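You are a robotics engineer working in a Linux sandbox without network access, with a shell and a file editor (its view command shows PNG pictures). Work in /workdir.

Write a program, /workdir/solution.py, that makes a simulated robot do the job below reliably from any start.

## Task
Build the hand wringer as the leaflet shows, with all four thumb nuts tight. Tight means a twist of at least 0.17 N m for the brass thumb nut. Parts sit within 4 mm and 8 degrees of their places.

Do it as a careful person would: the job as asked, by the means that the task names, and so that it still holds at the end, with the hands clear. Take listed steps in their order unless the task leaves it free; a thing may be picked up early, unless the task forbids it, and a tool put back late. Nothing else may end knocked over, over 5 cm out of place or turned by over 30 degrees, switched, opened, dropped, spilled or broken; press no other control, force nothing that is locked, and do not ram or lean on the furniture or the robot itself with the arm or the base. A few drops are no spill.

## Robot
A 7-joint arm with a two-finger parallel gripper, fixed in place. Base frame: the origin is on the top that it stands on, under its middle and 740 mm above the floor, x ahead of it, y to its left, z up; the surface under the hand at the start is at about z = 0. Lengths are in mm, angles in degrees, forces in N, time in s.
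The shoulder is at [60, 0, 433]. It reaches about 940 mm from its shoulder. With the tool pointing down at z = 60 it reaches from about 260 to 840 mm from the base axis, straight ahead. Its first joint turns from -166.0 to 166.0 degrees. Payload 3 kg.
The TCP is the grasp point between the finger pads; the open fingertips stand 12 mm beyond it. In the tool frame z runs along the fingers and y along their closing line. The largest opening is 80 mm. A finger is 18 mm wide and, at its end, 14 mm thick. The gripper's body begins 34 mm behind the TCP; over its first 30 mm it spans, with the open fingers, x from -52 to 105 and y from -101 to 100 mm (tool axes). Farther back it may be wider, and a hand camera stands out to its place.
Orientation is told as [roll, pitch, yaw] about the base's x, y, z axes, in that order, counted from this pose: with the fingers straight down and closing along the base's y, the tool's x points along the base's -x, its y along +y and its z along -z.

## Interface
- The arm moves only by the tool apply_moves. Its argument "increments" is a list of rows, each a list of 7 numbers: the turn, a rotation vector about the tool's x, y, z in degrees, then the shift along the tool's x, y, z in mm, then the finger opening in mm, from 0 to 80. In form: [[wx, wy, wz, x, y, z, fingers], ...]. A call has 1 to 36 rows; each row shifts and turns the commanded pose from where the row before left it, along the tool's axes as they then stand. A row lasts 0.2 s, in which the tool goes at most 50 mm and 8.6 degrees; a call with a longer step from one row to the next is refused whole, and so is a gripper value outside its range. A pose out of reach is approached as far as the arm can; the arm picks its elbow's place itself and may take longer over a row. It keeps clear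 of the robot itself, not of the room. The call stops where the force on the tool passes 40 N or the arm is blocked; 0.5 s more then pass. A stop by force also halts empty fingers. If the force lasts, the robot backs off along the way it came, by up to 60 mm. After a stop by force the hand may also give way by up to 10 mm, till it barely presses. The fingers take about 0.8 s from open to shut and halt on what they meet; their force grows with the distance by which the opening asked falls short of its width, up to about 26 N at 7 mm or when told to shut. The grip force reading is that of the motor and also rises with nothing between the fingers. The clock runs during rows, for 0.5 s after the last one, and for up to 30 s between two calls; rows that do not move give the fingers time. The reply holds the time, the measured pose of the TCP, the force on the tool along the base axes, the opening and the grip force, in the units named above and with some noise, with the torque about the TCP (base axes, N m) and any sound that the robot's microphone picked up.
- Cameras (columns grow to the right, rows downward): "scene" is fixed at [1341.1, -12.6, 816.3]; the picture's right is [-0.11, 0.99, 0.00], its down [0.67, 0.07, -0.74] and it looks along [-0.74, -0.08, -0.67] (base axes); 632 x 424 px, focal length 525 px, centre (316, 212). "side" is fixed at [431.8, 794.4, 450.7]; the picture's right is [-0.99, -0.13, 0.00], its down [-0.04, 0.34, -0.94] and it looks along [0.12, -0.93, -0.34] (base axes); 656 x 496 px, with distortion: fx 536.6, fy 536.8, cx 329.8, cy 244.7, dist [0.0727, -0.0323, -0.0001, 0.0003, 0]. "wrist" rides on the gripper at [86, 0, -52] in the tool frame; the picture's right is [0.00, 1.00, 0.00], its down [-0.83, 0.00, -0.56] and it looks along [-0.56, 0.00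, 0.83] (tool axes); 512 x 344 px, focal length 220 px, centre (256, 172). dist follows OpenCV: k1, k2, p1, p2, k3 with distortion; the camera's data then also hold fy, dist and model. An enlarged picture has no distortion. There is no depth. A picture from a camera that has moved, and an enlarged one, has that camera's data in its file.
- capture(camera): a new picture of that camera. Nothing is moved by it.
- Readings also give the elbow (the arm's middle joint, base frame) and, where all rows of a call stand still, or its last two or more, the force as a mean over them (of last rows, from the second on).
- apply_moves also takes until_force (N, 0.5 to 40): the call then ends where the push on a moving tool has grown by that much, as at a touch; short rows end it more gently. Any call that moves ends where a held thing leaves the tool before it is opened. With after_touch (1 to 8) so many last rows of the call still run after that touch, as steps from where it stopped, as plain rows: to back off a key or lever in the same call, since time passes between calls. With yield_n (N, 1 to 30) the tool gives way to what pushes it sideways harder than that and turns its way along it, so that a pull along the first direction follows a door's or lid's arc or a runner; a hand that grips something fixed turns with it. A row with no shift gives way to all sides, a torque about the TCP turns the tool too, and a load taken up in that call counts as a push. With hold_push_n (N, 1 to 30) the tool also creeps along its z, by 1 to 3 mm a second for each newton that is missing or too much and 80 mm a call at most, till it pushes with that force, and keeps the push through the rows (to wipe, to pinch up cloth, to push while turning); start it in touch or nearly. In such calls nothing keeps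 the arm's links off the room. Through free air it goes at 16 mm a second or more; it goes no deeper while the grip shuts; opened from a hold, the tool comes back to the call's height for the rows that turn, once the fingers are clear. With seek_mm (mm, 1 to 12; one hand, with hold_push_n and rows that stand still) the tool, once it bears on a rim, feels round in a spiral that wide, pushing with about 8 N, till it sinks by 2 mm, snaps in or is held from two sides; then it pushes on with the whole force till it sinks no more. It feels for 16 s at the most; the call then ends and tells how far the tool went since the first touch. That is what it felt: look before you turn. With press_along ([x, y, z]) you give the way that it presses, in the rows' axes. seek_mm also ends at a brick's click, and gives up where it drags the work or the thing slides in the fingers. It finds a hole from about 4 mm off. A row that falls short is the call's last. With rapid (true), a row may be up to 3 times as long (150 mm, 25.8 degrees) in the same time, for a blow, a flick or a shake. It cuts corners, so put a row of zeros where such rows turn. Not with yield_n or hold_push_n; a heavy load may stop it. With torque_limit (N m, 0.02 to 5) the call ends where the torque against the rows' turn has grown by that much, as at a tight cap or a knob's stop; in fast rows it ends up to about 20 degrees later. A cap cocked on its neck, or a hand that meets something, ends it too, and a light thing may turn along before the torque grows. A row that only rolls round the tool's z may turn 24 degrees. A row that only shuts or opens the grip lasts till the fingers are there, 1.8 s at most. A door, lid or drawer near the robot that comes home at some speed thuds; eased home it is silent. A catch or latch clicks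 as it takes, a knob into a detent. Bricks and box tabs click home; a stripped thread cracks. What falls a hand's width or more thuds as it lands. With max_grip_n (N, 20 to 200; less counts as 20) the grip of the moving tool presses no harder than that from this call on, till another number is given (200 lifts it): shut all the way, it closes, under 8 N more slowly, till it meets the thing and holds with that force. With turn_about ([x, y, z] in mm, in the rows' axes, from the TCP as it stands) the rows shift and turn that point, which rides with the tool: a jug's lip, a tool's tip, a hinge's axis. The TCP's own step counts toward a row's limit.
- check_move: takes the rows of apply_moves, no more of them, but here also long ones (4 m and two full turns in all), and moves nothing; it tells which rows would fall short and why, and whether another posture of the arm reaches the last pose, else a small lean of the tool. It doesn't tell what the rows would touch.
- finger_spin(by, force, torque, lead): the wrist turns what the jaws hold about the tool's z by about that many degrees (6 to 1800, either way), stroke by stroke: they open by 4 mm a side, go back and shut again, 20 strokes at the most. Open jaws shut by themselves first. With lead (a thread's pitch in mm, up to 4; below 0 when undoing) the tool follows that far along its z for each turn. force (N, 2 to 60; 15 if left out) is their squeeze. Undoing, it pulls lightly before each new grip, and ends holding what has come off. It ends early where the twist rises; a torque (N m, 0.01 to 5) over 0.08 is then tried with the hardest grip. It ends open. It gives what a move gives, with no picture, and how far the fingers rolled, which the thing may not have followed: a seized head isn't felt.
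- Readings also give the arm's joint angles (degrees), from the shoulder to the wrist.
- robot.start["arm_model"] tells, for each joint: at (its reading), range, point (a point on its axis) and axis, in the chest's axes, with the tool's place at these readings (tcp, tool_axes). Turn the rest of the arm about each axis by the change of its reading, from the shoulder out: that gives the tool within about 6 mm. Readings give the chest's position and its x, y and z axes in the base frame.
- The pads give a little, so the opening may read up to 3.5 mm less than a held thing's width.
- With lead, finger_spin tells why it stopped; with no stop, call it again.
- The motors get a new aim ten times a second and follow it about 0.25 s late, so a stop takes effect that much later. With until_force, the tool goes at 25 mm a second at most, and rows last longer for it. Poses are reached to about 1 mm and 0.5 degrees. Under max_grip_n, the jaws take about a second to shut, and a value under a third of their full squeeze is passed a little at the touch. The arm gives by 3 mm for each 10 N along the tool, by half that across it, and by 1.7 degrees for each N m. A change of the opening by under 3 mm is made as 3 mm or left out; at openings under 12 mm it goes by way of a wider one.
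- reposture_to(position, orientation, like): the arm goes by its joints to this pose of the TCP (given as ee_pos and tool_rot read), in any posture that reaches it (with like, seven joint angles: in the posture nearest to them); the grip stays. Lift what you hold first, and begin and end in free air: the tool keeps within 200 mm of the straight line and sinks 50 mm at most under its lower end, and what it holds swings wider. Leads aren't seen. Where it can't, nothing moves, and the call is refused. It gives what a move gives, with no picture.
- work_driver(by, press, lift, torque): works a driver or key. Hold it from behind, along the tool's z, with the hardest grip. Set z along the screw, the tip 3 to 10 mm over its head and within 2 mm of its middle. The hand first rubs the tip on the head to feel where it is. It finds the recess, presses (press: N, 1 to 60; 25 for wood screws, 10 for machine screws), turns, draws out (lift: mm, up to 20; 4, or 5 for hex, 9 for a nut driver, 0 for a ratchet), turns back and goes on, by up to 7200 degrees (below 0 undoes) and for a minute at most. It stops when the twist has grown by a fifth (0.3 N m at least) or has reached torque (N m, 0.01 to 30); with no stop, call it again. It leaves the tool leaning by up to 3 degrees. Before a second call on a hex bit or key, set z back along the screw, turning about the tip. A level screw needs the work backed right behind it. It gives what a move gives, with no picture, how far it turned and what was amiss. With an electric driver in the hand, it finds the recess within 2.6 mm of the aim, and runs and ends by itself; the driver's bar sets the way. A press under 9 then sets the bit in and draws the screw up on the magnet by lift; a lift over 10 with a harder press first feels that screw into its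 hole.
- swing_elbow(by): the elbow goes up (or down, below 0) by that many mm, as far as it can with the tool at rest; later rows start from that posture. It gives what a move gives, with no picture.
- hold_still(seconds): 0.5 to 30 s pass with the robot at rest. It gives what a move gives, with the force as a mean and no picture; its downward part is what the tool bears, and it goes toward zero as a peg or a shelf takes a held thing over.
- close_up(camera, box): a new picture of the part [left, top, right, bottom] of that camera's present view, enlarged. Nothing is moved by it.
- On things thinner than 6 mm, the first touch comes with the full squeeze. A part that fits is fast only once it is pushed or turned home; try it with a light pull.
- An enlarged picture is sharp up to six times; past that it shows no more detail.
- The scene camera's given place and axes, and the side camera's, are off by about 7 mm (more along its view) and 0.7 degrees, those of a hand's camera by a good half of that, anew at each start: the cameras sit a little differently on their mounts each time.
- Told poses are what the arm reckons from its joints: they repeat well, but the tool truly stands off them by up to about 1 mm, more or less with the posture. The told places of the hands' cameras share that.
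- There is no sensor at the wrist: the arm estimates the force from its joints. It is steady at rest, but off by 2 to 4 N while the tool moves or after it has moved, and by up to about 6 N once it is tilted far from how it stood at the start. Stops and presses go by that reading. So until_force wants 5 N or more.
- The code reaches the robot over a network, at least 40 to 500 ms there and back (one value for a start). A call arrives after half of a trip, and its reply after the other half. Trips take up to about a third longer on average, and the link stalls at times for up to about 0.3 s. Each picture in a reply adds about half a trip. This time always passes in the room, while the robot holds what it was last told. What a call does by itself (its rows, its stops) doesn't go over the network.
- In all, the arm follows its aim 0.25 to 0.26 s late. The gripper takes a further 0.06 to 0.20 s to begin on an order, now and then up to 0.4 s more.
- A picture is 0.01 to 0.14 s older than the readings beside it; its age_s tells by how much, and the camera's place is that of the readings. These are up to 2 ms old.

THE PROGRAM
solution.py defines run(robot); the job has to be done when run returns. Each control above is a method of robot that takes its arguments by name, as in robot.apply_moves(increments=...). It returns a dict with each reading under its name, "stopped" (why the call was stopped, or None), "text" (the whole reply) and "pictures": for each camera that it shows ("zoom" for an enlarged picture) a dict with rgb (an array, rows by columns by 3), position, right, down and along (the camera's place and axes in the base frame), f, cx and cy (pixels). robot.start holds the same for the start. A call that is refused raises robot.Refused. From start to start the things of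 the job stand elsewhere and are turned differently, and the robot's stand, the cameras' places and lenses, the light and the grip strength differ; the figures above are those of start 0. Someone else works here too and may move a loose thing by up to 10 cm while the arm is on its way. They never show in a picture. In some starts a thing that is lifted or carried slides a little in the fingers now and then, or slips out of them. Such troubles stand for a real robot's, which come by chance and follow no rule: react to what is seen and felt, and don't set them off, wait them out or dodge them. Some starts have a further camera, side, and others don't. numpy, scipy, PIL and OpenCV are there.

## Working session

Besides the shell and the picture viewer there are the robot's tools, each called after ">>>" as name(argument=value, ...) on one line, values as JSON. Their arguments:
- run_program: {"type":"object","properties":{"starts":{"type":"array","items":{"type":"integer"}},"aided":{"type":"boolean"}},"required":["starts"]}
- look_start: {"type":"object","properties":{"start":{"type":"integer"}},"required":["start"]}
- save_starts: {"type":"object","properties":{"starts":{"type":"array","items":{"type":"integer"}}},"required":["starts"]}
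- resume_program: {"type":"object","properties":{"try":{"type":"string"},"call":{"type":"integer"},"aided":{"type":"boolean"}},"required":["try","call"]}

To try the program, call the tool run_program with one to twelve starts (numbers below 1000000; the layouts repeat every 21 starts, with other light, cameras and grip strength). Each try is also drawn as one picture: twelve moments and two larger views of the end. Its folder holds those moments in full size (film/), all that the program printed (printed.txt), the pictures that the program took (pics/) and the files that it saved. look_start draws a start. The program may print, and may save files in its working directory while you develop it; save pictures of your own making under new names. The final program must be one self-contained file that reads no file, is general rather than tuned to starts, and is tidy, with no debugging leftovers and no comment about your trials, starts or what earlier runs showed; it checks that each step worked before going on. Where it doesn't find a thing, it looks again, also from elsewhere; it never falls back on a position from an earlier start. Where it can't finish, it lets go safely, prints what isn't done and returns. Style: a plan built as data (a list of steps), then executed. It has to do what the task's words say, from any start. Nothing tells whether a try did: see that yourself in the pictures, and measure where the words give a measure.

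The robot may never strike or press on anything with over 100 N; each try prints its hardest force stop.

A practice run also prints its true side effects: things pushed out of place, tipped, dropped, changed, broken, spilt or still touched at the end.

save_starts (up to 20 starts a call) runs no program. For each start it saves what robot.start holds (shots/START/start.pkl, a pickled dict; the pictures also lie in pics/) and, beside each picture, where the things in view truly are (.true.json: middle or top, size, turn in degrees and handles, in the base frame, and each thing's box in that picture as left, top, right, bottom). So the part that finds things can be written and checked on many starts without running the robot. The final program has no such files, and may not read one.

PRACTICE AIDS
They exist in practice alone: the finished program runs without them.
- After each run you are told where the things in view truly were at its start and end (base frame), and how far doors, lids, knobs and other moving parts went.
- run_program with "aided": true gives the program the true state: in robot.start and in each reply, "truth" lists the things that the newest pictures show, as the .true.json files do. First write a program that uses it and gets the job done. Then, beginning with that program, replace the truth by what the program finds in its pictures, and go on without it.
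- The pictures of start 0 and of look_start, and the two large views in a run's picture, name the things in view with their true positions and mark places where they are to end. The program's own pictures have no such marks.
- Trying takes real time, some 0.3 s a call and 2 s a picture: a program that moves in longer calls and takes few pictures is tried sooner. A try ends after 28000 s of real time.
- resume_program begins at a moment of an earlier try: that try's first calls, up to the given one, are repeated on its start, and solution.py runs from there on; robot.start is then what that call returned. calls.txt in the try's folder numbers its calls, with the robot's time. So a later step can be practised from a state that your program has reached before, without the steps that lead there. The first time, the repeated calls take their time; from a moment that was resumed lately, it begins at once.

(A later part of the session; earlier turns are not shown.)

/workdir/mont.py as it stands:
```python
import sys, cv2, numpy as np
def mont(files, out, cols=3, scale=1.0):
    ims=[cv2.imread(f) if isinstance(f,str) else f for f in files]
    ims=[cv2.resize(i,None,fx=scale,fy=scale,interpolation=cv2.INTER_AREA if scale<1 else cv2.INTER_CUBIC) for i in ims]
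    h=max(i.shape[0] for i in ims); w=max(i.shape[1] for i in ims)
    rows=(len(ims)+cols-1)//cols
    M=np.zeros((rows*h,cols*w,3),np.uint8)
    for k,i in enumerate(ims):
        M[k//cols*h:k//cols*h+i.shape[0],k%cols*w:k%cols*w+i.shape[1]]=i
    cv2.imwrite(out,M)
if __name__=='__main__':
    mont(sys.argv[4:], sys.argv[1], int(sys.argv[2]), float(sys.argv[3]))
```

View /workdir/v/m.png

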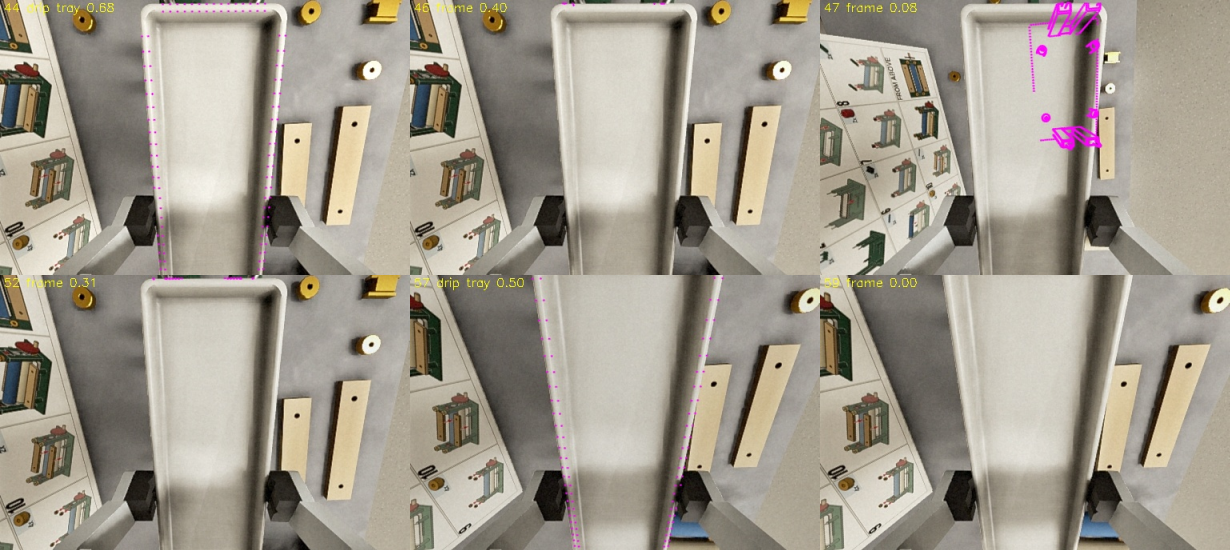

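```bash
cd /workdir; python3 mont.py v/m.png 3 0.75 shots/1/pics/000_scene.png shots/1/pics/000_side.png shots/11/pics/000_scene.png shots/11/pics/000_side.png shots/16/pics/000_scene.png shots/16/pics/000_side.png; ls shots/1/pics; for s in 2 3; do echo == $s; cut -c1-200 runs/028_start$s/trace.txt | awk '/STEP 0/{p=1} p' | grep -v -E 'fit [0-9]+ (feed|thumb|upper|lower|yoke|rubber|top|crank)' | head -62; done
```

```text
000_scene.json
000_scene.png
000_scene.true.json
000_side.json
000_side.png
000_side.true.json
000_wrist.json
000_wrist.png
000_wrist.true.json
== 2
[24] STEP 0 drip tray at (0, 0) real 38
[25]    reposture_to 0  t38 [467.5 325.8 257.1] [  0.1  20.4 131.2] F [-1.3  3.9  2.9] w 79.9   
[30] fit 13 drip tray pic 11 score 0.65 at [ 72.91 256.63   0.14] yaw 73.8 d [-0.01  0.    0.14] [ 0.04  0.03 73.75] 1.0s
[40]    reposture_to 0  t51 [236.2 331.6 257.1] [ -0.3  20.  155.7] F [-1.6  1.8  2. ] w 79.9   
[43] fit 29 drip tray pic 22 score 0.14 at [278.16 456.1   -0.05] yaw -0.3 d [-22.86   4.94  -0.05] [ 0.01 -0.   -0.26] 1.7s
[44] fit 31 drip tray pic 23 score 0.17 at [ 62.44 598.9    0.08] yaw -77.0 d [ -1.93 -13.62   0.08] [  0.03   0.04 -76.97] 0.7s
[50]    reposture_to 0  t61 [687.3 198.5 257. ] [  0.1  20.  109.7] F [-0.4  3.9  0.8] w 79.9   
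[54] fit 40 drip tray pic 31 score 0.47 at [777.5  201.1    0.27] yaw -75.6 d [-18.79   5.59   0.27] [  0.02  -0.01 -75.63] 1.7s
[55]    reposture_to 0  t69 [233.2 176.3 254.5] [ 0.1 35.  96.7] F [0.1 4.3 0.2] w 79.9   
[58] fit 42 drip tray pic 33 score 0.87 at [ 77.13 277.31   0.09] yaw 74.4 d [-14.61 -32.71   0.09] [ 0.07  0.05 74.39] 1.4s
[59]    reposture_to 0  t75 [740.3  51.2 256.9] [ 0.2 20.2  4.4] F [-0.7  4.2  1.1] w 79.9   
[62] fit 43 drip tray pic 35 score 0.15 at [ 786.06 -305.15   -0.01] yaw -1.5 d [ 26.31 -18.37  -0.01] [ 0.   -0.   -1.54] 0.9s
[63] fit 44 drip tray pic 36 score 0.11 at [ 900.08 -306.61   -0.11] yaw 0.6 d [ -0.72 -18.44  -0.11] [0.02 0.   0.57] 0.9s
[64]    reposture_to 0  t80 [496.8 322.7 256.9] [ 0.1 20.  36.4] F [-2.9  2.9  1.7] w 79.9   
[67] fit 45 drip tray pic 38 score 0.12 at [485.7  746.12  -0.11] yaw 89.4 d [-1.86 26.79 -0.11] [-0.07  0.08 89.42] 0.9s
[68] fit 46 drip tray pic 39 score 0.10 at [446.78 425.65  -0.08] yaw -84.0 d [  9.39 -14.39  -0.08] [ -0.01  -0.02 -84.01] 0.8s
[69]    reposture_to 0  t86 [705.3 247.9 256.8] [ -0.1  20.  -70.9] F [-1.6  3.8 -0.2] w 79.9   
[72]    reposture_to 0  t90 [256.1 296.1 257.2] [ 0.  20.  -7.1] F [-0.9  4.1 -0.3] w 79.9   
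[75] fit 47 drip tray pic 42 score 0.92 at [ 77.51 276.63   0.24] yaw 74.3 d [-12.79  -3.01   0.24] [ 0.09  0.04 74.3 ] 0.8s
[76]    apply_moves 1  t94 [256.1 296.  257.2] [ 0.  19.9 -7. ] F [-1.1  3.7 -1.4] w 68.0   
[77]    reposture_to 0  t96 [ 98.7 353.4 108.5] [ 0.1 42.  74.7] F [-1.3  2.2 -0.7] w 68.0   
[79] fit 48 drip tray pic 43 score 0.92 at [ 78.03 276.61   0.51] yaw 74.2 d [ 0.12 -0.51  0.51] [ 0.   -0.02 -0.07] 0.1s
[80]    apply_moves 5  t99 [ 90.5 322.4  72.7] [ 0.2 41.9 74.4] F [0.6 2.7 1.2] w 68.0   
[81]    apply_moves 15 10.0 t102 [ 77.7 276.7  19.5] [ 0.1 41.9 74.4] F [-0.2  2.7  1. ] w 68.0   
[82]    apply_moves 1  t104 [ 77.7 276.2  19.2] [ 0.2 41.9 74.5] F [-0.9  4.2  1.5] w 55.8   
[83]    apply_moves 6 25 t106 [ 77.4 275.4  49.2] [ 0.2 41.9 74.5] F [-0.6  2.4 -1.5] w 55.8   
[84]    apply_moves 3  t107 [ 80.4 315.5  49. ] [ 0.2 41.9 74.5] F [-0.2  0.8  0.1] w 55.8   
[85]    apply_moves 12  t110 [ 83.2 355.2 215.5] [ 0.2 41.9 74.5] F [-0.4  3.7 -0.4] w 55.8   
[86]    reposture_to 0  t112 [522.  369.3  59. ] [-0.2 42.1 98. ] F [-1.7  3.2 -0.2] w 55.8   
[87]    apply_moves 11 7 t115 [522.4 369.6  29.1] [-0.1 42.1 98.1] F [-1.4  1.6  3.5] w 55.8 stopped in row 11: the force on the tool changed by as much as was asked  
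[88]    apply_moves 1 7 t116 [522.3 369.9  29. ] [ 0.2 42.  98.7] F [-1.5  1.4  7.2] w 55.8   
[89]    apply_moves 1  t118 [522.3 369.9  29. ] [ 0.2 42.  98.6] F [-2.7  1.7  2.5] w 60.5   
[90]    apply_moves 5 15 t119 [520.  383.3  44.4] [ 0.2 42.  98.6] F [-0.1  2.7  0.7] w 60.5   
[91]    apply_moves 7  t121 [509.9 449.6 118.9] [ 0.2 42.  98.6] F [ 0.2  2.1 -0.1] w 60.5   
[92]    apply_moves 1  t122 [510.  449.5 118.9] [ 0.2 42.  98.6] F [0.2 2.1 0. ] w 67.7   
[93]    reposture_to 0  t124 [515.9 410.3 141.7] [-0.2 20.2 98.4] F [-0.2  2.   0.6] w 67.7   
[95] fit 49 drip tray pic 44 score 0.92 at [522.59 370.15  10.4 ] yaw 98.4 d [-0.22 -0.52  0.4 ] [0.   0.02 0.12] 0.1s
[96]    apply_moves 6  t127 [519.  394.3  86.4] [-0.1 20.2 98.4] F [-0.6  3.1  0.7] w 67.7   
[97]    apply_moves 15 10.0 t131 [523.5 371.6  24.5] [ 0.  20.  98.5] F [-0.8  3.7  2.6] w 67.7 stopped in row 15: the force on the tool changed by as much as was asked  
[98]    apply_moves 2 10.0 t132 [523.  371.7  24.5] [ 0.  20.  98.5] F [-0.8  3.4  0.7] w 67.7 stopped in row 2: the force on the tool changed by as much as was asked  
[98] SETBACK something is in the way of the jaws at the drip tray
[99]    apply_moves 6 15 t134 [522.4 371.4  49.1] [ 0.  20.  98.5] F [-1.3  2.7 -0.3] w 67.7   
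[100]    apply_moves 1  t135 [522.4 371.4  49. ] [ 0.  20.1 98.5] F [-1.2  2.7 -0.2] w 67.7   
[101]    reposture_to 0  t136 [517.9 403.2 123.8] [-0.3 29.8 98.5] F [-0.7  0.8 -1.8] w 67.7   
[103] fit 50 drip tray pic 45 score 0.79 at [524.56 366.05   0.66] yaw 98.4 d [-4.34 -1.34  0.66] [-0.01 -0.02 -0.03] 0.2s
[104]    apply_moves 6  t139 [522.5 374.6  80.8] [-0.2 29.8 98.5] F [-0.5  0.7  1.8] w 67.7   
[105]    apply_moves 15 10.0 t143 [528.3 339.5  19. ] [-0.2 29.8 98.5] F [-0.4  1.2  0. ] w 67.7   
[106]    apply_moves 1  t144 [528.2 339.5  19. ] [-0.3 29.8 98.5] F [-0.6  0.9  0.4] w 56.1   
[107]    apply_moves 6 25 t146 [528.2 339.1  48.8] [-0.2 29.8 98.4] F [-1.8  1.9 -2.4] w 56.1   
[108]    apply_moves 12  t149 [527.2 338.7 214.6] [-0.2 29.8 98.4] F [ 0.2  1.4 -0.1] w 56.1   
[109]    reposture_to 0  t151 [450.1 162.2 214.8] [ 0.  29.8  7.4] F [0.7 3.5 0.9] w 56.1   
[110]    apply_moves 3  t152 [449.8 162.2 184.4] [-0.1 29.8  7.5] F [-2.1  2.7  1.6] w 56.1   
[112] fit 51 drip tray pic 46 score 0.32 at [476.88 165.35 165.86] yaw 7.4 d [ 1.06 -0.29 -0.19] [-0.09 -0.39 -0.16] 0.0s
[112] fit 52 drip tray pic 46 score 0.36 at [479.23 166.5  162.35] yaw 7.5 d [ 3.54  0.56 -3.71] [ 0.34  0.11 -0.08] 0.1s
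[112] SETBACK the drip tray doesn't sit in the jaws as it should
[113]    apply_moves 6 15 t155 [449.4 162.2 209.6] [-0.1 29.8  7.5] F [-3.9  2.7 -1.4] w 56.1   
[114]    reposture_to 0  t156 [450.3 162.3 184.3] [-0.1 30.   7. ] F [-0.8  2.7  0.6] w 56.1   
[116] fit 53 drip tray pic 47 score 0.32 at [477.05 165.18 164.94] yaw 6.9 d [ 1.11 -0.3  -0.25] [-0.09 -0.3  -0.2 ] 0.0s
[116] fit 54 drip tray pic 47 score 0.40 at [479.52 166.31 161.53] yaw 7.0 d [ 3.69  0.53 -3.66] [ 0.33  0.04 -0.1 ] 0.1s
[117] fit 55 frame pic 48 score 0.67 at [476.4  165.41   0.24] yaw -172.6 d [ 0.36 -0.01  0.24] [0.   0.01 0.1 ] 0.3s
[118]    apply_moves 1  t158 [446.8 161.3 184.8] [-0.1 30.   7.5] F [-2.8  3.9 -1.4] w 56.1   
[119]    apply_moves 29 10.0 t165 [445.4 160.3  44.3] [-0.1 30.1  7.5] F [-0.6  2.5  0. ] w 56.1   
== 3
[24] STEP 0 drip tray at (0, 0) real 45
[25]    reposture_to 0  t49 [499.3 329.  261.4] [  0.   19.9 128.9] F [ 1.1 -0.7 -0.2] w 80.0   
[30] fit 13 drip tray pic 11 score 0.70 at [ 97.17 283.18  -0.12] yaw -78.7 d [-2.59 26.08 -0.12] [  0.05  -0.03 -78.71] 0.8s
[40]    reposture_to 0  t68 [719.6 155.8 261.5] [ -0.1  19.9 105.1] F [-0.4  0.1 -0.4] w 80.0   
[44] fit 28 drip tray pic 23 score 0.56 at [795.51 168.36   0.08] yaw -79.0 d [-10.01 -34.32   0.08] [  0.02  -0.01 -78.98] 2.9s
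[45] fit 30 drip tray pic 24 score 0.31 at [376.17 392.73   0.04] yaw -1.4 d [-5.73 -7.08  0.04] [ 0.01  0.02 -1.36] 0.9s
[46]    reposture_to 0  t80 [224.8 287.9 261.8] [ -0.1  20.  123.2] F [ 0.3 -0.2 -1.3] w 80.0   
[49] fit 31 drip tray pic 26 score 0.79 at [ 97.3  283.52   0.13] yaw -78.6 d [ 0.25 -3.57  0.13] [  0.01   0.01 -78.64] 1.3s
[53]    reposture_to 0  t89 [429.3 312.4 261.3] [  0.1  20.1 102.5] F [-1.  -1.9  0.5] w 80.0   
[56]    reposture_to 0  t96 [804.2 368.7 262.1] [ -0.2  20.1 147.6] F [ 1.1 -1.1  0.7] w 80.0   
[59]    reposture_to 0  t102 [297.6  71.8 257.9] [ 0.  35.  67.5] F [-1.  -0.5  0.9] w 80.0   
[63]    apply_moves 1  t107 [297.9  72.  257.9] [ 0.  35.1 67.5] F [-0.9 -0.6  0.7] w 68.0   
[64]    reposture_to 0  t110 [ 85.2 342.3 122.8] [ -0.2  30.1 101.1] F [ 0.6 -0.6 -0.2] w 68.0   
[66] fit 38 drip tray pic 34 score 0.89 at [ 98.48 282.85   0.32] yaw -78.6 d [0.89 1.02 0.32] [0.   0.01 0.02] 0.1s
[67]    apply_moves 5  t114 [ 90.9 318.3  81.8] [ -0.1  30.  101.1] F [ 0.5 -0.5  0.3] w 68.0   
[68]    apply_moves 15 10.0 t118 [ 98.1 283.1  19.7] [ -0.2  30.  101.1] F [-1.6 -0.2  0.8] w 68.0   
[69]    apply_moves 1  t119 [ 98.2 283.2  19.9] [ -0.2  30.  101.1] F [-1.5 -0.3  0.7] w 55.3   
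[70]    apply_moves 7 25 t122 [ 98.1 284.2  49.4] [ -0.2  30.  101.1] F [ 0.  -0.8 -1.8] w 55.3   
[71]    apply_moves 3  t123 [103.4 324.2  48.9] [ -0.1  30.  101.1] F [ 0.2 -1.5 -0.6] w 55.3   
[72]    apply_moves 12  t127 [103.3 324.  214.9] [ -0.1  30.  101.1] F [-0.3 -0.3 -2.1] w 55.3   
[73]    reposture_to 0  t130 [568.7 309.5  59.3] [ -0.1  30.1 169.8] F [-0.3 -1.3 -1. ] w 55.3   
[74]    apply_moves 11 7 t133 [567.9 310.7  29.8] [ -0.1  30.2 170.3] F [-0.6 -1.1  4.2] w 55.3   
[75]    apply_moves 1  t135 [567.8 310.8  29.7] [ -0.2  30.2 170.3] F [ 0.   0.1 -0.1] w 61.3   
[76]    apply_moves 5 15 t137 [556.9 313.1  47.6] [ -0.2  30.2 170.3] F [ 0.1 -0.1 -0.3] w 61.3   
[77]    apply_moves 7  t139 [506.9 322.  133.8] [ -0.2  30.2 170.3] F [ 0.1 -1.6 -0.7] w 61.3   
[78]    apply_moves 1  t140 [507.2 321.9 133.6] [ -0.2  30.2 170.3] F [ 0.1 -1.6 -0.7] w 68.3   
[79]    reposture_to 0  t144 [609.  303.2 141. ] [ 0.1 20.  -9.8] F [0.5 0.8 0.4] w 68.3   
[81] fit 39 drip tray pic 35 score 0.91 at [569.14 311.49  10.87] yaw -9.4 d [0.12 1.86 0.87] [ 0.   -0.    0.38] 0.1s
[82]    apply_moves 6  t148 [592.8 307.6  86.3] [ 0.1 20.  -9.1] F [ 0.8 -1.4  1.3] w 68.3   
[83]    apply_moves 15 10.0 t152 [568.5 311.9  18.2] [ 0.1 20.  -9.2] F [ 0.  -0.9  1.7] w 68.3   
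[84]    apply_moves 1  t154 [568.7 311.6  18.4] [ 0.1 20.  -9.2] F [ 0.1 -0.7  1.9] w 56.0   
[85]    apply_moves 6 25 t156 [568.2 311.9  48.5] [ 0.1 20.  -9.2] F [-0.7  0.2  0. ] w 56.0   
[86]    apply_moves 12  t160 [567.4 312.2 214.6] [ 0.1 20.  -9.2] F [ 0.   0.5 -0.6] w 56.0   
[87]    reposture_to 0  t162 [472.6 164.1 214.8] [ 0.  20.3 -4.5] F [ 0.8  0.7 -0.2] w 56.0   
[88]    apply_moves 3  t163 [472.8 165.1 183.9] [-0.1 19.8 -4.5] F [0.4 0.1 0.6] w 56.0   
[90] fit 40 drip tray pic 36 score 0.42 at [472.9  165.48 165.12] yaw -4.6 d [ 0.4   0.86 -0.24] [ 0.18 -0.25 -0.15] 0.0s
[90] fit 41 drip tray pic 36 score 0.59 at [472.43 164.84 174.62] yaw -4.8 d [0.   0.17 9.26] [ 0.24  1.45 -0.36] 0.1s
[91] fit 42 frame pic 37 score 0.57 at [472.15 164.04   0.37] yaw 175.6 d [0.47 0.74 0.37] [ 0.   -0.01 -0.02] 0.3s
[92]    apply_moves 3  t168 [471.8 163.9 170. ] [-0.1 19.8 -4.6] F [ 0.9 -0.3  0.4] w 56.0   
[93]    apply_moves 29 10.0 t175 [469.8 163.7  30.2] [-0.2 19.8 -4.6] F [ 0.8 -0.3  1. ] w 56.0 stopped in row 29: the force on the tool passed its limit at 40 N (the readings are from after the stop)
[94]    apply_moves 1 10.0 t176 [471.5 163.7  30.1] [ 0.  19.8 -4.4] F [-0.9  0.1  4.6] w 56.0   
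[96] fit 43 drip tray pic 38 score 0.58 at [472.08 164.11  22.09] yaw -4.4 d [ 0.09 -0.01  0.26] [-0.13  0.02  0.12] 0.0s
[96] fit 44 drip tray pic 38 score 0.61 at [472.11 164.09  22.59] yaw -4.4 d [ 0.12 -0.03  0.75] [-0.27 -0.42  0.12] 0.1s
[97] fit 45 frame pic 39 score 0.81 at [472.37 164.42   0.01] yaw 175.6 d [-0.19 -0.39  0.01] [-0.04 -0.   -0.01] 0.3s
[98]    apply_moves 1  t180 [471.8 163.7  30. ] [ 0.  19.8 -4.4] F [-5.  -1.7 16.4] w 56.0   
[99]    apply_moves 7 12 t182 [472.6 163.6  30.1] [ 0.  19.8 -4.5] F [ 1.6 -1.5  2.6] w 56.0 stopped in row 5: the force on the tool changed by as much as was asked  
[100]    apply_moves 5  t190 [469.7 168.2  29.7] [-0.4 20.1 -6.2] F [0.  1.  2.6] w 56.0 stopped in row 5: it sank and bears again, or is held from two sides  
[101]    apply_moves 4 12 t192 [470.1 168.3  29.6] [-0.6 20.1 -6.4] F [0.7 0.7 1.5] w 56.0 stopped in row 3: the force on the tool changed by as much as was asked  
[101] SETBACK the drip tray doesn't go into its seat
[102]    apply_moves 6 15 t194 [469.9 168.3  54.5] [-0.5 20.1 -6.3] F [-0.8 -1.5 -0.4] w 56.0   
[103]    apply_moves 11  t197 [470.  167.  214.8] [-0.5 20.1 -6.3] F [ 0.3 -0.8  0.2] w 56.0   
[104]    reposture_to 0  t198 [472.2 165.  183.7] [ 0.1 20.  -4.6] F [-0.8 -0.5  1.5] w 56.0   
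[106] fit 46 drip tray pic 40 score 0.72 at [472.44 165.15 175.96] yaw -4.6 d [-0.05  0.1  -0.01] [-0.05 -0.2   0.  ] 0.0s
[106] fit 47 drip tray pic 40 score 0.73 at [472.43 165.16 176.06] yaw -4.5 d [-0.06  0.1   0.09] [-0.09 -0.34  0.01] 0.1s
[107] fit 48 frame pic 41 score 0.61 at [473.09 165.42  -0.25] yaw 175.5 d [-0.64 -1.06 -0.25] [-0.    0.   -0.03] 0.4s
[108]    apply_moves 3  t203 [472.3 165.5 169.5] [ 0.1 20.  -4.6] F [ 0.8 -0.8  1.4] w 56.0   
[109]    apply_moves 29 10.0 t210 [473.7 164.8  30.1] [ 0.  20.  -4.7] F [-0.1  0.   3. ] w 56.0 stopped in row 29: the force on the tool changed by as much as was asked  
[110]    apply_moves 1 10.0 t211 [473.3 165.   30. ] [ 0.  19.8 -4.7] F [ 2.4 -0.6  2.8] w 56.0   
[112] fit 49 drip tray pic 42 score 0.61 at [473.3  165.99  22.49] yaw -4.5 d [ 0.08 -0.07  0.21] [-0.13 -0.02  0.03] 0.0s
[112] fit 50 drip tray pic 42 score 0.62 at [473.32 165.96  22.83] yaw -4.5 d [ 0.1  -0.1   0.55] [-0.24 -0.32  0.01] 0.1s
[113] fit 51 frame pic 43 score 0.78 at [472.44 164.64   0.28] yaw 175.6 d [0.59 0.83 0.28] [-0.04 -0.01  0.07] 0.2s
[114]    apply_moves 1  t215 [473.1 165.2  29.8] [ 0.  19.7 -4.3] F [-0.7  0.2 15.7] w 56.0   
```

View /workdir/v/m.png

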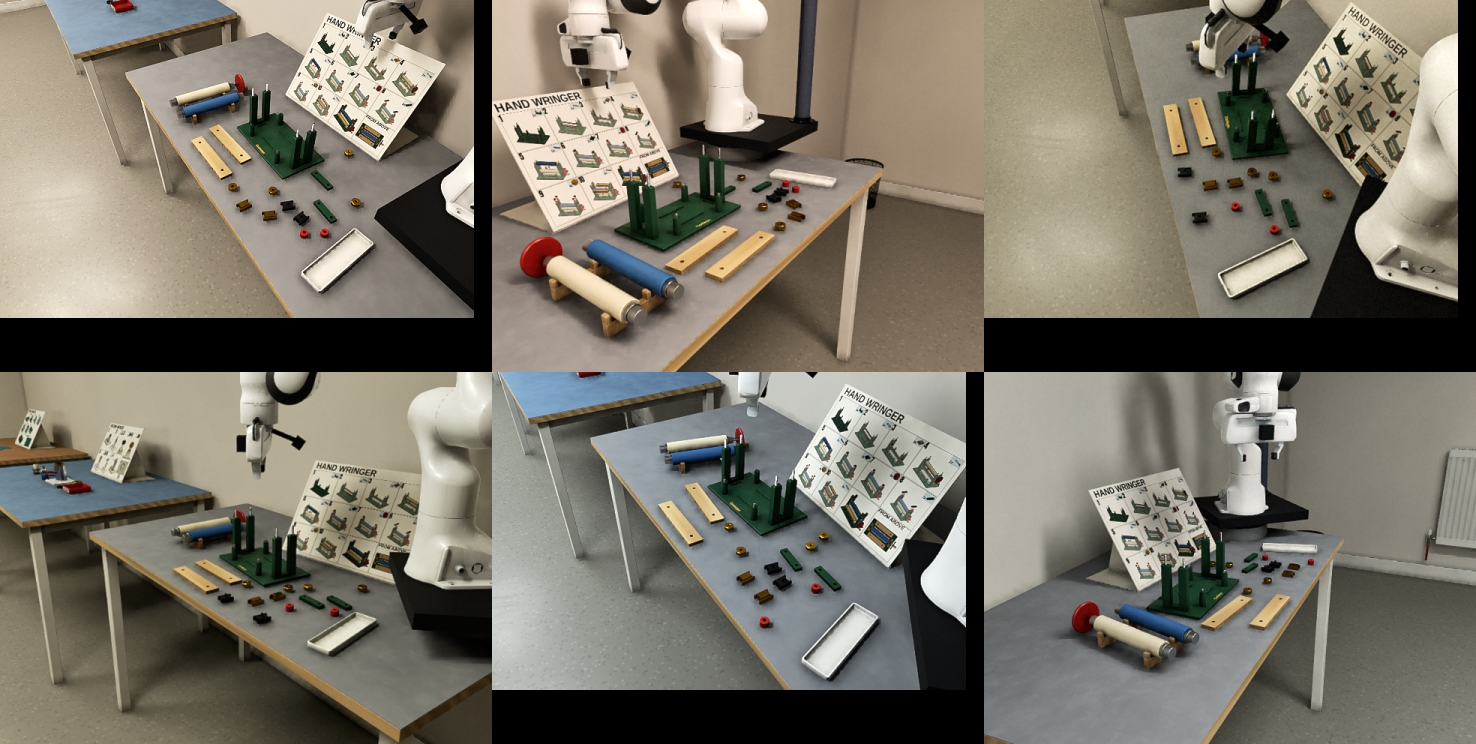

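```bash
cd /workdir; for s in 4 5 6; do echo == $s; cut -c1-190 runs/028_start$s/trace.txt | awk '/STEP 0/{p=1} p' | grep -v -E 'fit [0-9]+ (feed|thumb|upper|lower|yoke|rubber|top|crank)' | awk '/apply_moves/{p=1} p' | head -44; done
```

```text
== 4
[54]    apply_moves 1  t66 [339.8 -21.3 249.7] [ 0.2 19.9 28.2] F [-3.3 -0.4 -0.3] w 68.0   
[55]    reposture_to 0  t68 [278.9 153.4 108.4] [-0.1 42.  46.9] F [-2.2  2.   1.3] w 68.0   
[57] fit 39 drip tray pic 31 score 0.90 at [214.6   83.04   0.87] yaw 47.1 d [-0.16 -0.49  0.87] [-0.    0.02 -0.08] 0.2s
[58]    apply_moves 5  t70 [257.5 129.7  72.9] [ 0.  41.9 46.9] F [-1.6  1.   0.4] w 68.0   
[59]    apply_moves 15 10.0 t74 [224.6  94.3  19.5] [ 0.  41.9 46.9] F [-1.9  0.8  1.4] w 68.0   
[60]    apply_moves 1  t76 [224.6  94.4  19.4] [-0.1 41.9 46.9] F [-2.1  1.2  3.3] w 55.4   
[61]    apply_moves 6 25 t78 [224.3  94.4  49.1] [ 0.  41.9 46.9] F [-1.  -0.6  0.8] w 55.4   
[62]    apply_moves 3  t79 [258.1 114.1  48.4] [ 0.  42.  46.9] F [-0.6 -0.3  0.7] w 55.4   
[63]    apply_moves 12  t82 [257.7 113.6 215.5] [ 0.  41.9 46.9] F [-1.1  0.5  0.5] w 55.4   
[64]    reposture_to 0  t85 [ 677.2 -154.6   58.9] [  -0.2   42.1 -136.3] F [ 1.6 -1.8  0.6] w 55.4   
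[65]    apply_moves 11 7 t88 [ 677.4 -153.7   28.6] [  -0.1   42.  -136.2] F [ 2.  -3.7  4.1] w 55.4   
[66]    apply_moves 1  t89 [ 677.  -153.9   27.5] [  -0.1   42.  -136.4] F [ 0.1 -3.9  0.8] w 60.5   
[67]    apply_moves 4 15 t90 [ 667.4 -162.8   42.5] [  -0.1   42.  -136.4] F [ 0.9 -2.4 -0.8] w 60.5   
[68]    apply_moves 7  t92 [ 619.2 -208.9  116.8] [  -0.1   42.1 -136.5] F [ 1.  -3.7 -0.1] w 60.5   
[69]    apply_moves 1  t93 [ 619.4 -209.   116.9] [  -0.1   42.1 -136.4] F [ 0.9 -3.6 -0.5] w 68.4   
[70]    reposture_to 0  t95 [ 657.9 -172.1  141.8] [  -0.3   20.1 -136.6] F [1.5 0.  0.6] w 68.4   
[72] fit 40 drip tray pic 32 score 0.93 at [ 690.09 -142.69   10.09] yaw -136.2 d [-2.35  1.12  0.09] [-0.   -0.    0.12] 0.1s
[72] SETBACK the drip tray has to be taken another way
[73]    apply_moves 6 15 t98 [ 657.8 -171.5  167.1] [  -0.3   20.2 -136.6] F [ 1.4 -1.7 -1.4] w 68.4   
[74]    apply_moves 1  t99 [ 657.8 -171.5  166.9] [  -0.3   20.1 -136.6] F [ 1.2 -1.7 -1.5] w 68.4   
[75]    reposture_to 0  t100 [ 666.3 -165.3  123.5] [   0.1   30.1 -136.3] F [-0.5 -3.6 -0.5] w 68.4   
[77] fit 41 drip tray pic 33 score 0.78 at [ 687.41 -146.91    1.52] yaw -136.1 d [4.85 1.18 1.52] [ 0.   -0.05  0.1 ] 0.1s
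[77] SETBACK the drip tray has to be taken another way
[78]    apply_moves 6 15 t103 [ 666.  -165.4  148.1] [   0.1   30.  -136.3] F [ 0.5 -1.2  0. ] w 68.4   
[79]    apply_moves 1  t104 [ 666.  -165.3  147.9] [   0.1   30.1 -136.3] F [ 0.6 -1.2  0. ] w 68.4   
[80]    reposture_to 0  t107 [ 710.8 -124.   123.5] [-0.1 29.8 44. ] F [-0.2  0.8  2.6] w 68.4   
[82] fit 42 drip tray pic 34 score 0.79 at [ 688.11 -145.75    1.07] yaw -135.9 d [-1.31 -0.35  1.07] [0.   0.03 0.21] 0.1s
[83]    apply_moves 5  t110 [ 694.5 -139.6   82. ] [-0.2 29.8 43.8] F [-1.2 -0.1  3.3] w 68.4   
[84]    apply_moves 15 10.0 t114 [ 668.5 -164.8   19.5] [-0.2 29.8 43.8] F [-1.1 -0.9  1.3] w 68.4   
[85]    apply_moves 1  t116 [ 668.4 -164.8   19.2] [ 0.1 30.1 44. ] F [-2.   0.1  1.7] w 56.1   
[86]    apply_moves 6 25 t118 [ 668.6 -164.8   48.9] [ 0.1 30.1 44. ] F [ 0.2 -0.5 -0.4] w 56.1   
[87]    apply_moves 12  t121 [ 669.3 -164.6  214.9] [ 0.1 30.1 44. ] F [2.  0.3 1. ] w 56.1   
[88]    reposture_to 0  t122 [ 474.4 -253.1  215.5] [  0.2  30.  -37.9] F [ 0.3 -0.9  0.1] w 56.1   
[89]    apply_moves 3  t124 [ 475.1 -253.2  184.8] [  0.2  30.  -37.8] F [1.  0.2 0.2] w 56.1   
[91] fit 43 drip tray pic 35 score 0.37 at [ 496.68 -268.76  166.52] yaw 142.6 d [ 1.   -0.17  0.34] [-0.08 -0.39  0.53] 0.0s
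[91] fit 44 drip tray pic 35 score 0.42 at [ 497.47 -269.8   156.81] yaw 142.2 d [-0.27  0.19 -9.37] [0.09 0.95 0.06] 0.1s
[92] fit 45 frame pic 36 score 0.60 at [ 497.4  -268.52    1.  ] yaw 142.5 d [ 0.02 -1.54  1.  ] [-0.06  0.01  0.44] 0.4s
[93]    apply_moves 2  t126 [ 475.9 -251.9  191.5] [  0.2  30.8 -37.8] F [-1.6 -0.3  2.2] w 56.1   
[94]    apply_moves 29 10.0 t133 [ 476.1 -251.6   49.7] [  0.2  30.7 -37.8] F [-0.7  0.3  0.3] w 56.1   
[96] fit 46 drip tray pic 37 score 0.42 at [ 498.3  -268.17   21.7 ] yaw 142.2 d [-0.15  0.14 -0.31] [ 0.04 -0.01 -0.03] 0.0s
[96] fit 47 drip tray pic 37 score 0.41 at [ 498.26 -268.12   21.29] yaw 142.3 d [-0.1   0.13 -0.72] [ 0.08 -0.07  0.02] 0.2s
[97] fit 48 frame pic 38 score 0.83 at [ 496.58 -269.23    0.3 ] yaw 142.2 d [0.21 1.07 0.3 ] [ 0.02  0.02 -0.37] 0.4s
[98]    apply_moves 1  t135 [ 475.5 -251.9   45.7] [  0.2  30.7 -37.8] F [-1.2 -0.2  0.8] w 56.1   
[99]    apply_moves 7 12 t137 [ 475.4 -252.    38.5] [  0.2  30.7 -37.8] F [-0.6 -1.   2. ] w 56.1   
== 5
[66]    apply_moves 1  t79 [478.2  17.5 263.4] [ 0.1 20.1 65.7] F [-2.   2.2  0.3] w 67.9   
[67]    reposture_to 0  t81 [277.1 148.5 108.7] [-0.2 41.9 65.1] F [-1.8  1.2 -0.4] w 67.9   
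[69] fit 51 drip tray pic 41 score 0.92 at [244.26  75.61   0.25] yaw 65.0 d [-0.19 -0.22  0.25] [ 0.   -0.03 -0.16] 0.1s
[70]    apply_moves 5  t84 [264.8 119.3  72.9] [ 0.  41.9 65.1] F [-2.9  1.3  0.9] w 67.9   
[71]    apply_moves 15 10.0 t87 [243.9  75.9  19.1] [ 0.  41.9 65.1] F [-2.5  1.5 -0.1] w 67.9   
[72]    apply_moves 1  t89 [244.1  76.1  19.1] [ 0.  41.9 65.1] F [-2.6  1.5 -0.1] w 55.4   
[73]    apply_moves 6 25 t91 [244.4  76.2  48.8] [ 0.  41.9 65.1] F [-2.4  1.2 -1.8] w 55.4   
[74]    apply_moves 12  t94 [243.9  76.2 215.3] [-0.1 41.9 65.1] F [-2.4  0.9 -1.2] w 55.4   
[75]    reposture_to 0  t97 [ 744.7 -161.9   59. ] [   0.    42.2 -139.3] F [-0.1  0.7 -0.9] w 55.4   
[76]    apply_moves 11 7 t100 [ 745.4 -161.1   28.8] [  -0.1   42.  -139.3] F [0.1 0.8 2.7] w 55.4   
[77]    apply_moves 1  t102 [ 745.3 -161.2   28.7] [  -0.1   42.  -139.3] F [ 0.2  0.5 -0.3] w 61.2   
[78]    apply_moves 5 15 t103 [ 735.1 -170.    43.5] [   0.    42.1 -139.2] F [ 1.2  0.2 -1.3] w 61.2   
[79]    apply_moves 7  t105 [ 684.2 -213.5  117.8] [   0.    42.  -139.2] F [ 1.1  0.5 -0.7] w 61.2   
[80]    apply_moves 1  t106 [ 684.5 -213.7  118.1] [   0.    42.  -139.2] F [ 1.1  0.7 -0.7] w 68.4   
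[81]    reposture_to 0  t108 [ 713.5 -187.9  141.6] [   0.1   19.8 -139.4] F [-0.5  0.1 -1.6] w 68.4   
[83] fit 52 drip tray pic 42 score 0.93 at [ 746.83 -161.13    9.74] yaw -139.3 d [-1.68  1.13 -0.26] [-0.    0.01  0.13] 0.1s
[84]    apply_moves 6  t112 [ 728.3 -176.3   86. ] [   0.1   19.9 -139.4] F [-1.4 -0.3  0.4] w 68.4   
[85]    apply_moves 15 10.0 t116 [ 746.4 -161.9   24.1] [   0.    19.9 -139.4] F [-0.9  0.9  0.1] w 68.4 stopped in row 15: the force on the tool changed by as much as was asked  
[86]    apply_moves 2 10.0 t117 [ 746.7 -162.    24.2] [   0.    19.9 -139.4] F [-0.7  0.4  0.2] w 68.4 stopped in row 2: the force on the tool changed by as much as was asked  
[86] SETBACK something is in the way of the jaws at the drip tray
[87]    apply_moves 6 15 t119 [ 745.  -162.4   48. ] [   0.1   19.9 -139.4] F [-0.5  0.8 -1.4] w 68.4   
[88]    apply_moves 1  t120 [ 745.1 -162.4   48. ] [   0.1   19.9 -139.4] F [-0.6  0.9 -1.4] w 68.4   
[89]    reposture_to 0  t121 [ 721.2 -182.6  123.5] [  -0.1   30.  -139.5] F [-0.7  1.2 -0.9] w 68.4   
[91] fit 53 drip tray pic 43 score 0.79 at [ 744.93 -164.88    1.12] yaw -139.6 d [3.89 1.61 1.12] [ 0.01 -0.02 -0.31] 0.1s
[91] SETBACK the drip tray has to be taken another way
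[92]    apply_moves 5 15 t124 [ 721.3 -182.7  148.4] [  -0.2   29.9 -139.5] F [-1.1  0.3 -1.2] w 68.4   
[93]    apply_moves 1  t125 [ 721.3 -182.6  148.2] [  -0.2   30.  -139.5] F [-1.   0.3 -1.3] w 68.4   
[94]    reposture_to 0  t129 [ 740.  -168.5  136.3] [-0.1  9.9 40.5] F [-1.7  1.  -0.6] w 68.4   
[96] fit 54 drip tray pic 44 score 0.83 at [ 747.66 -162.15    0.64] yaw -139.6 d [-3.85 -0.31  0.64] [-0.   -0.06 -0.  ] 0.1s
[96] SETBACK the drip tray has to be taken another way
[97]    apply_moves 6 15 t132 [ 739.5 -168.9  161.5] [-0.1  9.8 40.4] F [-0.9  0.7 -1.2] w 68.4   
[98]    apply_moves 1  t133 [ 739.5 -168.9  161.2] [-0.1  9.8 40.4] F [-1.   0.7 -1.3] w 68.4   
[99]    reposture_to 0  t136 [ 722.5 -183.2  123.2] [   0.    30.2 -139.6] F [ 0.2  0.4 -0.5] w 68.4   
[101] fit 55 drip tray pic 45 score 0.79 at [ 744.06 -165.69   -0.33] yaw -139.6 d [ 5.04  0.36 -0.33] [0.   0.04 0.02] 0.1s
[101] SETBACK the drip tray has to be taken another way
[102]    apply_moves 5 15 t140 [ 722.5 -182.9  148.7] [   0.1   30.2 -139.4] F [-0.3  0.4 -1.7] w 68.4   
[103]    apply_moves 1  t140 [ 722.5 -183.   148.4] [   0.1   30.2 -139.5] F [-0.3  0.4 -1.6] w 68.4   
[104]    reposture_to 0  t144 [ 768.9 -144.2  123.1] [ 0.  30.  40.5] F [-3.4  1.3  0.2] w 68.4   
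[106] fit 56 drip tray pic 46 score 0.81 at [ 745.07 -164.05    0.81] yaw -139.5 d [-1.83 -0.59  0.81] [-0.   -0.01  0.11] 0.1s
[107]    apply_moves 5  t147 [ 751.6 -158.2   82.4] [-0.1 29.9 40.3] F [-2.1  1.3  0.6] w 68.4   
[108]    apply_moves 15 10.0 t151 [ 724.5 -182.    18.8] [ 0.  29.9 40.4] F [-2.3  0.9  1.4] w 68.4   
[109]    apply_moves 1  t152 [ 724.5 -181.8   18.8] [ 0.  29.9 40.4] F [-2.4  0.8  1.4] w 56.0   
[110]    apply_moves 6 25 t154 [ 723.8 -181.8   48.3] [ 0.  30.  40.4] F [-2.9  0.9 -0.4] w 56.0   
[111]    apply_moves 12  t157 [ 723.9 -182.2  215. ] [ 0.  30.  40.4] F [-2.6  0.6 -1.8] w 56.0   
== 6
[58]    apply_moves 1  t94 [ 296.5 -188.8  252.5] [-0.2 20.1 24.6] F [ 0.6 -1.3 -0.4] w 68.0   
[59]    reposture_to 0  t96 [ 195.2 -201.1  108.7] [ -0.2  42.  -80.4] F [ 1.1 -0.8  1.4] w 68.0   
[61] fit 36 drip tray pic 33 score 0.93 at [ 180.86 -122.49    0.51] yaw -80.1 d [ 0.11 -0.53  0.51] [ 0.    0.04 -0.02] 0.1s
[62]    apply_moves 5  t100 [ 189.3 -169.6   73.2] [ -0.1  42.  -80. ] F [-0.2 -0.7  0.2] w 68.0   
[63]    apply_moves 15 10.0 t104 [ 180.5 -121.9   19.5] [ -0.1  42.  -80. ] F [-0.6 -1.7 -0.5] w 68.0   
[64]    apply_moves 1  t106 [ 180.4 -122.    19.6] [ -0.2  41.9 -80. ] F [-1.1 -1.9  1.2] w 55.4   
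[65]    apply_moves 7 25 t109 [ 180.1 -121.5   49.5] [ -0.2  42.  -80. ] F [ 1.2 -1.7 -2.3] w 55.4   
[66]    apply_moves 3  t110 [ 207.8 -148.8   49.4] [ -0.2  41.9 -80. ] F [-0.8  0.1 -1. ] w 55.4   
[67]    apply_moves 12  t114 [ 183.  -124.   215.4] [  1.   40.3 -80.5] F [11.  -8.7 -6.8] w 55.3   
[68]    reposture_to 0  t118 [604.  114.9 214.7] [ 0.  41.8 -6. ] F [-0.5 -2.  -0.3] w 55.3   
[69]    apply_moves 13  t121 [603.9 114.6  59.5] [ 0.  41.8 -6. ] F [-0.2 -1.3 -1.8] w 55.3   
[70]    apply_moves 11 7 t124 [602.6 114.2  31.6] [-0.2 42.2 -6.1] F [-0.6 -1.2  1.7] w 55.3 stopped in row 11: the force on the tool changed by as much as was asked  
[71]    apply_moves 2 7 t126 [603.7 114.8  31.7] [ 0.1 42.1 -6. ] F [-1.4 -2.   0.2] w 55.3 stopped in row 2: the force on the tool changed by as much as was asked  
[72]    apply_moves 1  t128 [603.6 114.8  31.7] [ 0.1 42.1 -6. ] F [-0.9 -2.  -1.6] w 61.3   
[73]    apply_moves 4 15 t129 [616.6 112.9  45.9] [ 0.1 42.1 -6. ] F [-1.3 -0.5 -1. ] w 61.3   
[74]    apply_moves 7  t132 [682.3 105.6 120.7] [ 0.1 41.9 -5.9] F [-0.5 -1.8 -1.7] w 61.3   
[75]    apply_moves 1  t133 [682.1 105.7 120.6] [ 0.1 42.  -5.9] F [-0.3 -1.7 -1.3] w 68.3   
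[76]    reposture_to 0  t135 [645.2 110.5 142.2] [-0.1 20.1 -6.1] F [-0.1 -0.3 -1.2] w 68.3   
[78] fit 37 drip tray pic 34 score 0.92 at [605.16 114.58  10.64] yaw -7.0 d [ 1.07 -0.41  0.64] [-0.    0.   -1.14] 0.1s
[79]    apply_moves 6  t140 [628.9 110.7  86.5] [ 0.2 20.  -7. ] F [ 0.2 -0.2  1.6] w 68.3   
[80]    apply_moves 15 10.0 t144 [604.6 114.2  18.4] [ 0.2 20.  -7. ] F [ 0.  -0.1  1.5] w 68.3   
[81]    apply_moves 1  t146 [604.8 114.1  18.6] [ 0.3 20.  -7. ] F [ 0.2 -0.2  1.9] w 56.0   
[82]    apply_moves 6 25 t148 [604.6 113.2  48.6] [ 0.2 20.  -7. ] F [-0.1 -0.8 -1.9] w 56.0   
[83]    apply_moves 12  t151 [604.4 112.9 214.7] [ 0.2 20.  -7. ] F [ 0.  -0.7 -2.4] w 56.0   
[84]    reposture_to 0  t153 [519.  -82.8 214.5] [-0.1 19.9  0.9] F [-0.3 -1.2 -0.7] w 56.0   
[85]    apply_moves 3  t156 [518.7 -84.6 183.4] [-0.1 19.9  0.9] F [0.  0.  0.9] w 56.0   
[87] fit 38 drip tray pic 35 score 0.37 at [518.96 -84.05 164.58] yaw 1.1 d [ 0.08  0.02 -0.35] [ 0.07 -0.11  0.09] 0.1s
[87] fit 39 drip tray pic 35 score 0.60 at [518.37 -83.9  173.99] yaw 1.5 d [-0.49  0.17  9.05] [-0.08  1.4   0.53] 0.3s
[88] fit 40 frame pic 36 score 0.31 at [518.06 -84.    -0.27] yaw -178.8 d [ 0.22 -0.4  -0.27] [-0.02  0.01  0.17] 0.3s
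[89]    reposture_to 0  t161 [531.7 -38.4 355.4] [-0.1 35.  79.4] F [-0.4  0.6 -1.8] w 56.0   
[91] fit 41 frame pic 37 score 0.09 at [459.73  -1.02   0.51] yaw -166.9 d [ 56.99 -84.45   0.51] [-0.12 -0.04 12.04] 1.3s
[92]    reposture_to 0  t166 [532.9 -37.4 415.4] [-0.1 34.9 79.5] F [-0.9 -0.8 -1.2] w 56.0   
[94] fit 42 frame pic 38 score 0.08 at [445.95  38.35   0.07] yaw -148.4 d [  70.03 -124.07    0.07] [-0.   -0.03 30.52] 1.6s
[95]    reposture_to 0  t171 [531.7 -39.3 304.8] [ 0.  35.  79.6] F [-0.2 -1.9  0.5] w 56.0   
[97] fit 43 frame pic 39 score 0.07 at [466.13   1.1    0.01] yaw -162.8 d [ 50.55 -86.45   0.01] [ 0.13 -0.05 16.11] 1.3s
[97] SETBACK the frame is not to be seen
[98]    apply_moves 5 15 t176 [531.7 -39.1 329.6] [ 0.1 35.  79.7] F [-0.2 -0.1 -1.8] w 56.0   
[99]    reposture_to 0  t178 [518.8 -84.3 184.2] [ 0.2 20.   1.4] F [-0.5 -0.4 -0.2] w 56.0   
[101] fit 44 drip tray pic 40 score 0.70 at [518.33 -84.01 174.8 ] yaw 1.7 d [ 0.01 -0.13  0.23] [-0.08 -0.18 -0.08] 0.1s
[101] fit 45 drip tray pic 40 score 0.73 at [518.42 -84.11 175.89] yaw 1.6 d [ 0.07 -0.24  1.32] [-0.1  -1.25 -0.17] 0.2s
[102] fit 46 frame pic 41 score 0.31 at [518.1  -84.37  -0.11] yaw -178.9 d [ 0.18 -0.03 -0.11] [0.   0.   0.05] 0.3s
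[103]    reposture_to 0  t183 [532.1 -38.1 355.5] [-0.1 34.9 79.6] F [-1.1  0.5 -1.3] w 56.0   
[105] fit 47 frame pic 42 score 0.08 at [ 463.88 -133.62   -0.13] yaw 170.7 d [55.3  48.21 -0.13] [  0.04  -0.01 -10.37] 1.3s
[106]    reposture_to 0  t188 [532.9 -37.4 415.4] [ 0.  34.9 79.6] F [-0.6 -0.2 -1.1] w 56.0   
```

```bash
cd /workdir; for r in 025 026 027; do echo == $r; cut -c1-260 runs/${r}_start0/trace.txt | grep -E 'finger_spin|SETBACK|inspect|STEP' | tail -14; done; tail -20 runs/027_start0/printed.txt | cut -c1-400; cat tmp_run.py | head -40
```

```text
== 025
[392] STEP 10 yoke at (112, 0)
[420] STEP 11 thumb nut at (-112, -25)
[443]    finger_spin 0  t761 [ 626.3 -267.5  163.1] [  -1.5   -0.5 -159.7] F [ 0.8 -0.6  0.2] w 36.5  [626.3, -267.5, 163.1] tool_rot: [-1.5, -0.5, -159.7] wrist_force: [0.8, -0.6, 0.2] mean force: [0.75, -0.47, 0.27] wrist_torque: [0.31, 0.14, -0.01] width: 3
[444]    finger_spin 0  t831 [ 626.3 -267.2  160.2] [  -1.9   -0.1 -160.6] F [1.3 0.3 0.9] w 35.5  : [626.3, -267.2, 160.2] tool_rot: [-1.9, -0.1, -160.6] wrist_force: [1.3, 0.3, 0.9] mean force: [1.22, 0.19, 0.77] wrist_torque: [0.05, 0.29, -0.16] width: 35.5
[445]    finger_spin 0  t920 [ 624.  -268.5  158.3] [ 2.4 -0.3 20.4] F [ 0.6 -0.8  0.6] w 35.6 it turns too hard, or the strokes slip, at about 0.24 N m e: [0.6, -0.8, 0.6] mean force: [0.61, -0.84, 0.54] wrist_torque: [0.26, 0.18, 0.0] width: 35.6 gripper_for
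== 026
== 027
[488] SETBACK the nut is not yet tight
[495]    finger_spin 0  t1047 [ 626.7 -266.8  152.8] [ 0.  -0.3 40.5] F [ 0.8 -0.2 -0.1] w 36.7 the twist at the wrist rose to the torque asked for fingers rolled: 226.0 strokes: 5 stopped 
[501] inspect thumb nut at (-112, -25) [0.07 1.04]
[501] SETBACK the nut is not yet tight
[508]    finger_spin 0  t1105 [ 626.5 -267.3  152.7] [ 0.   0.  -9.1] F [1.  0.2 0.8] w 37.0 the twist at the wrist rose to the torque asked for fingers rolled: 388.0 strokes: 6 stopped 
[514] inspect thumb nut at (-112, -25) [0.21 1.15]
[514] SETBACK the nut is not yet tight
[521]    finger_spin 0  t1164 [ 626.3 -267.4  154. ] [  0.   -0.1 -78.6] F [ 0.7 -0.1  0.4] w 36.7 the twist at the wrist rose to the torque asked for fingers rolled: 468.0 strokes: 5 stopped 
[527] inspect thumb nut at (-112, -25) [0.38 0.69]
[527] SETBACK the nut is not yet tight
[534]    finger_spin 0  t1240 [ 624.9 -268.4  151.8] [  -0.2    0.  -159.6] F [ 2.1 -0.6  0.9] w 36.3  fingers rolled: 730.0 strokes: 7 
[536]    finger_spin 0  t1287 [ 626.5 -267.5  152.7] [  0.   -0.1 -22.1] F [1.2 0.4 1.1] w 36.7 the twist at the wrist rose to the torque asked for fingers rolled: 281.0 strokes: 5 stopped 
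[542] inspect thumb nut at (-112, -25) [0.09 1.11]
[542] SETBACK the nut is not yet tight
[475 s11] Setback: the nut is not yet tight.
[488 s11] Setback: the nut is not yet tight.
[501 s11] Setback: the nut is not yet tight.
[514 s11] Setback: the nut is not yet tight.
[527 s11] Setback: the nut is not yet tight.
[542 s11] Setback: the nut is not yet tight.
[542 s11] GAVE UP
[543 s11] calls 543 real 1018

def run(robot):
    import time
    a=Arm.__new__(Arm); a.robot=robot; a.opening=0.0; a.read(robot.start)
    def show(tag):
        r=a.reply; print(tag,'t%.0f'%r['t'],np.round(a.tool[:3,3],1),np.round(r['tool_rot'],1),np.round(r['wrist_force'],1),np.round(r['wrist_torque'],2),r['width'],'j7 %.0f'%a.joints[6],(r['stopped'] or '')[:60],'%.0f'%(time.time()-t0))
    def nut():
        r=robot.capture(camera='wrist'); print([ (t['centre'],t.get('yaw')) for t in r['truth'] if 'nut' in t['name'] and t['centre'][2]>50] if isinstance(r['truth'],list) else str(r['truth'])[:300])
    t0=time.time(); show('start'); print(robot.start['arm_model']['range'][6])
    a.slide(shifted(a.tool,-20*Z),1,until_force=7); show('down'); nut()
    for k in range(5):
        a.read(robot.apply_moves(increments=[[0,0,20,0,0,0,0]]*3,hold_push_n=3)); show('turn')
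        if a.joints[6]>100: break
    nut()cut: runs/026_start0/trace.txt: No such file or directory
```

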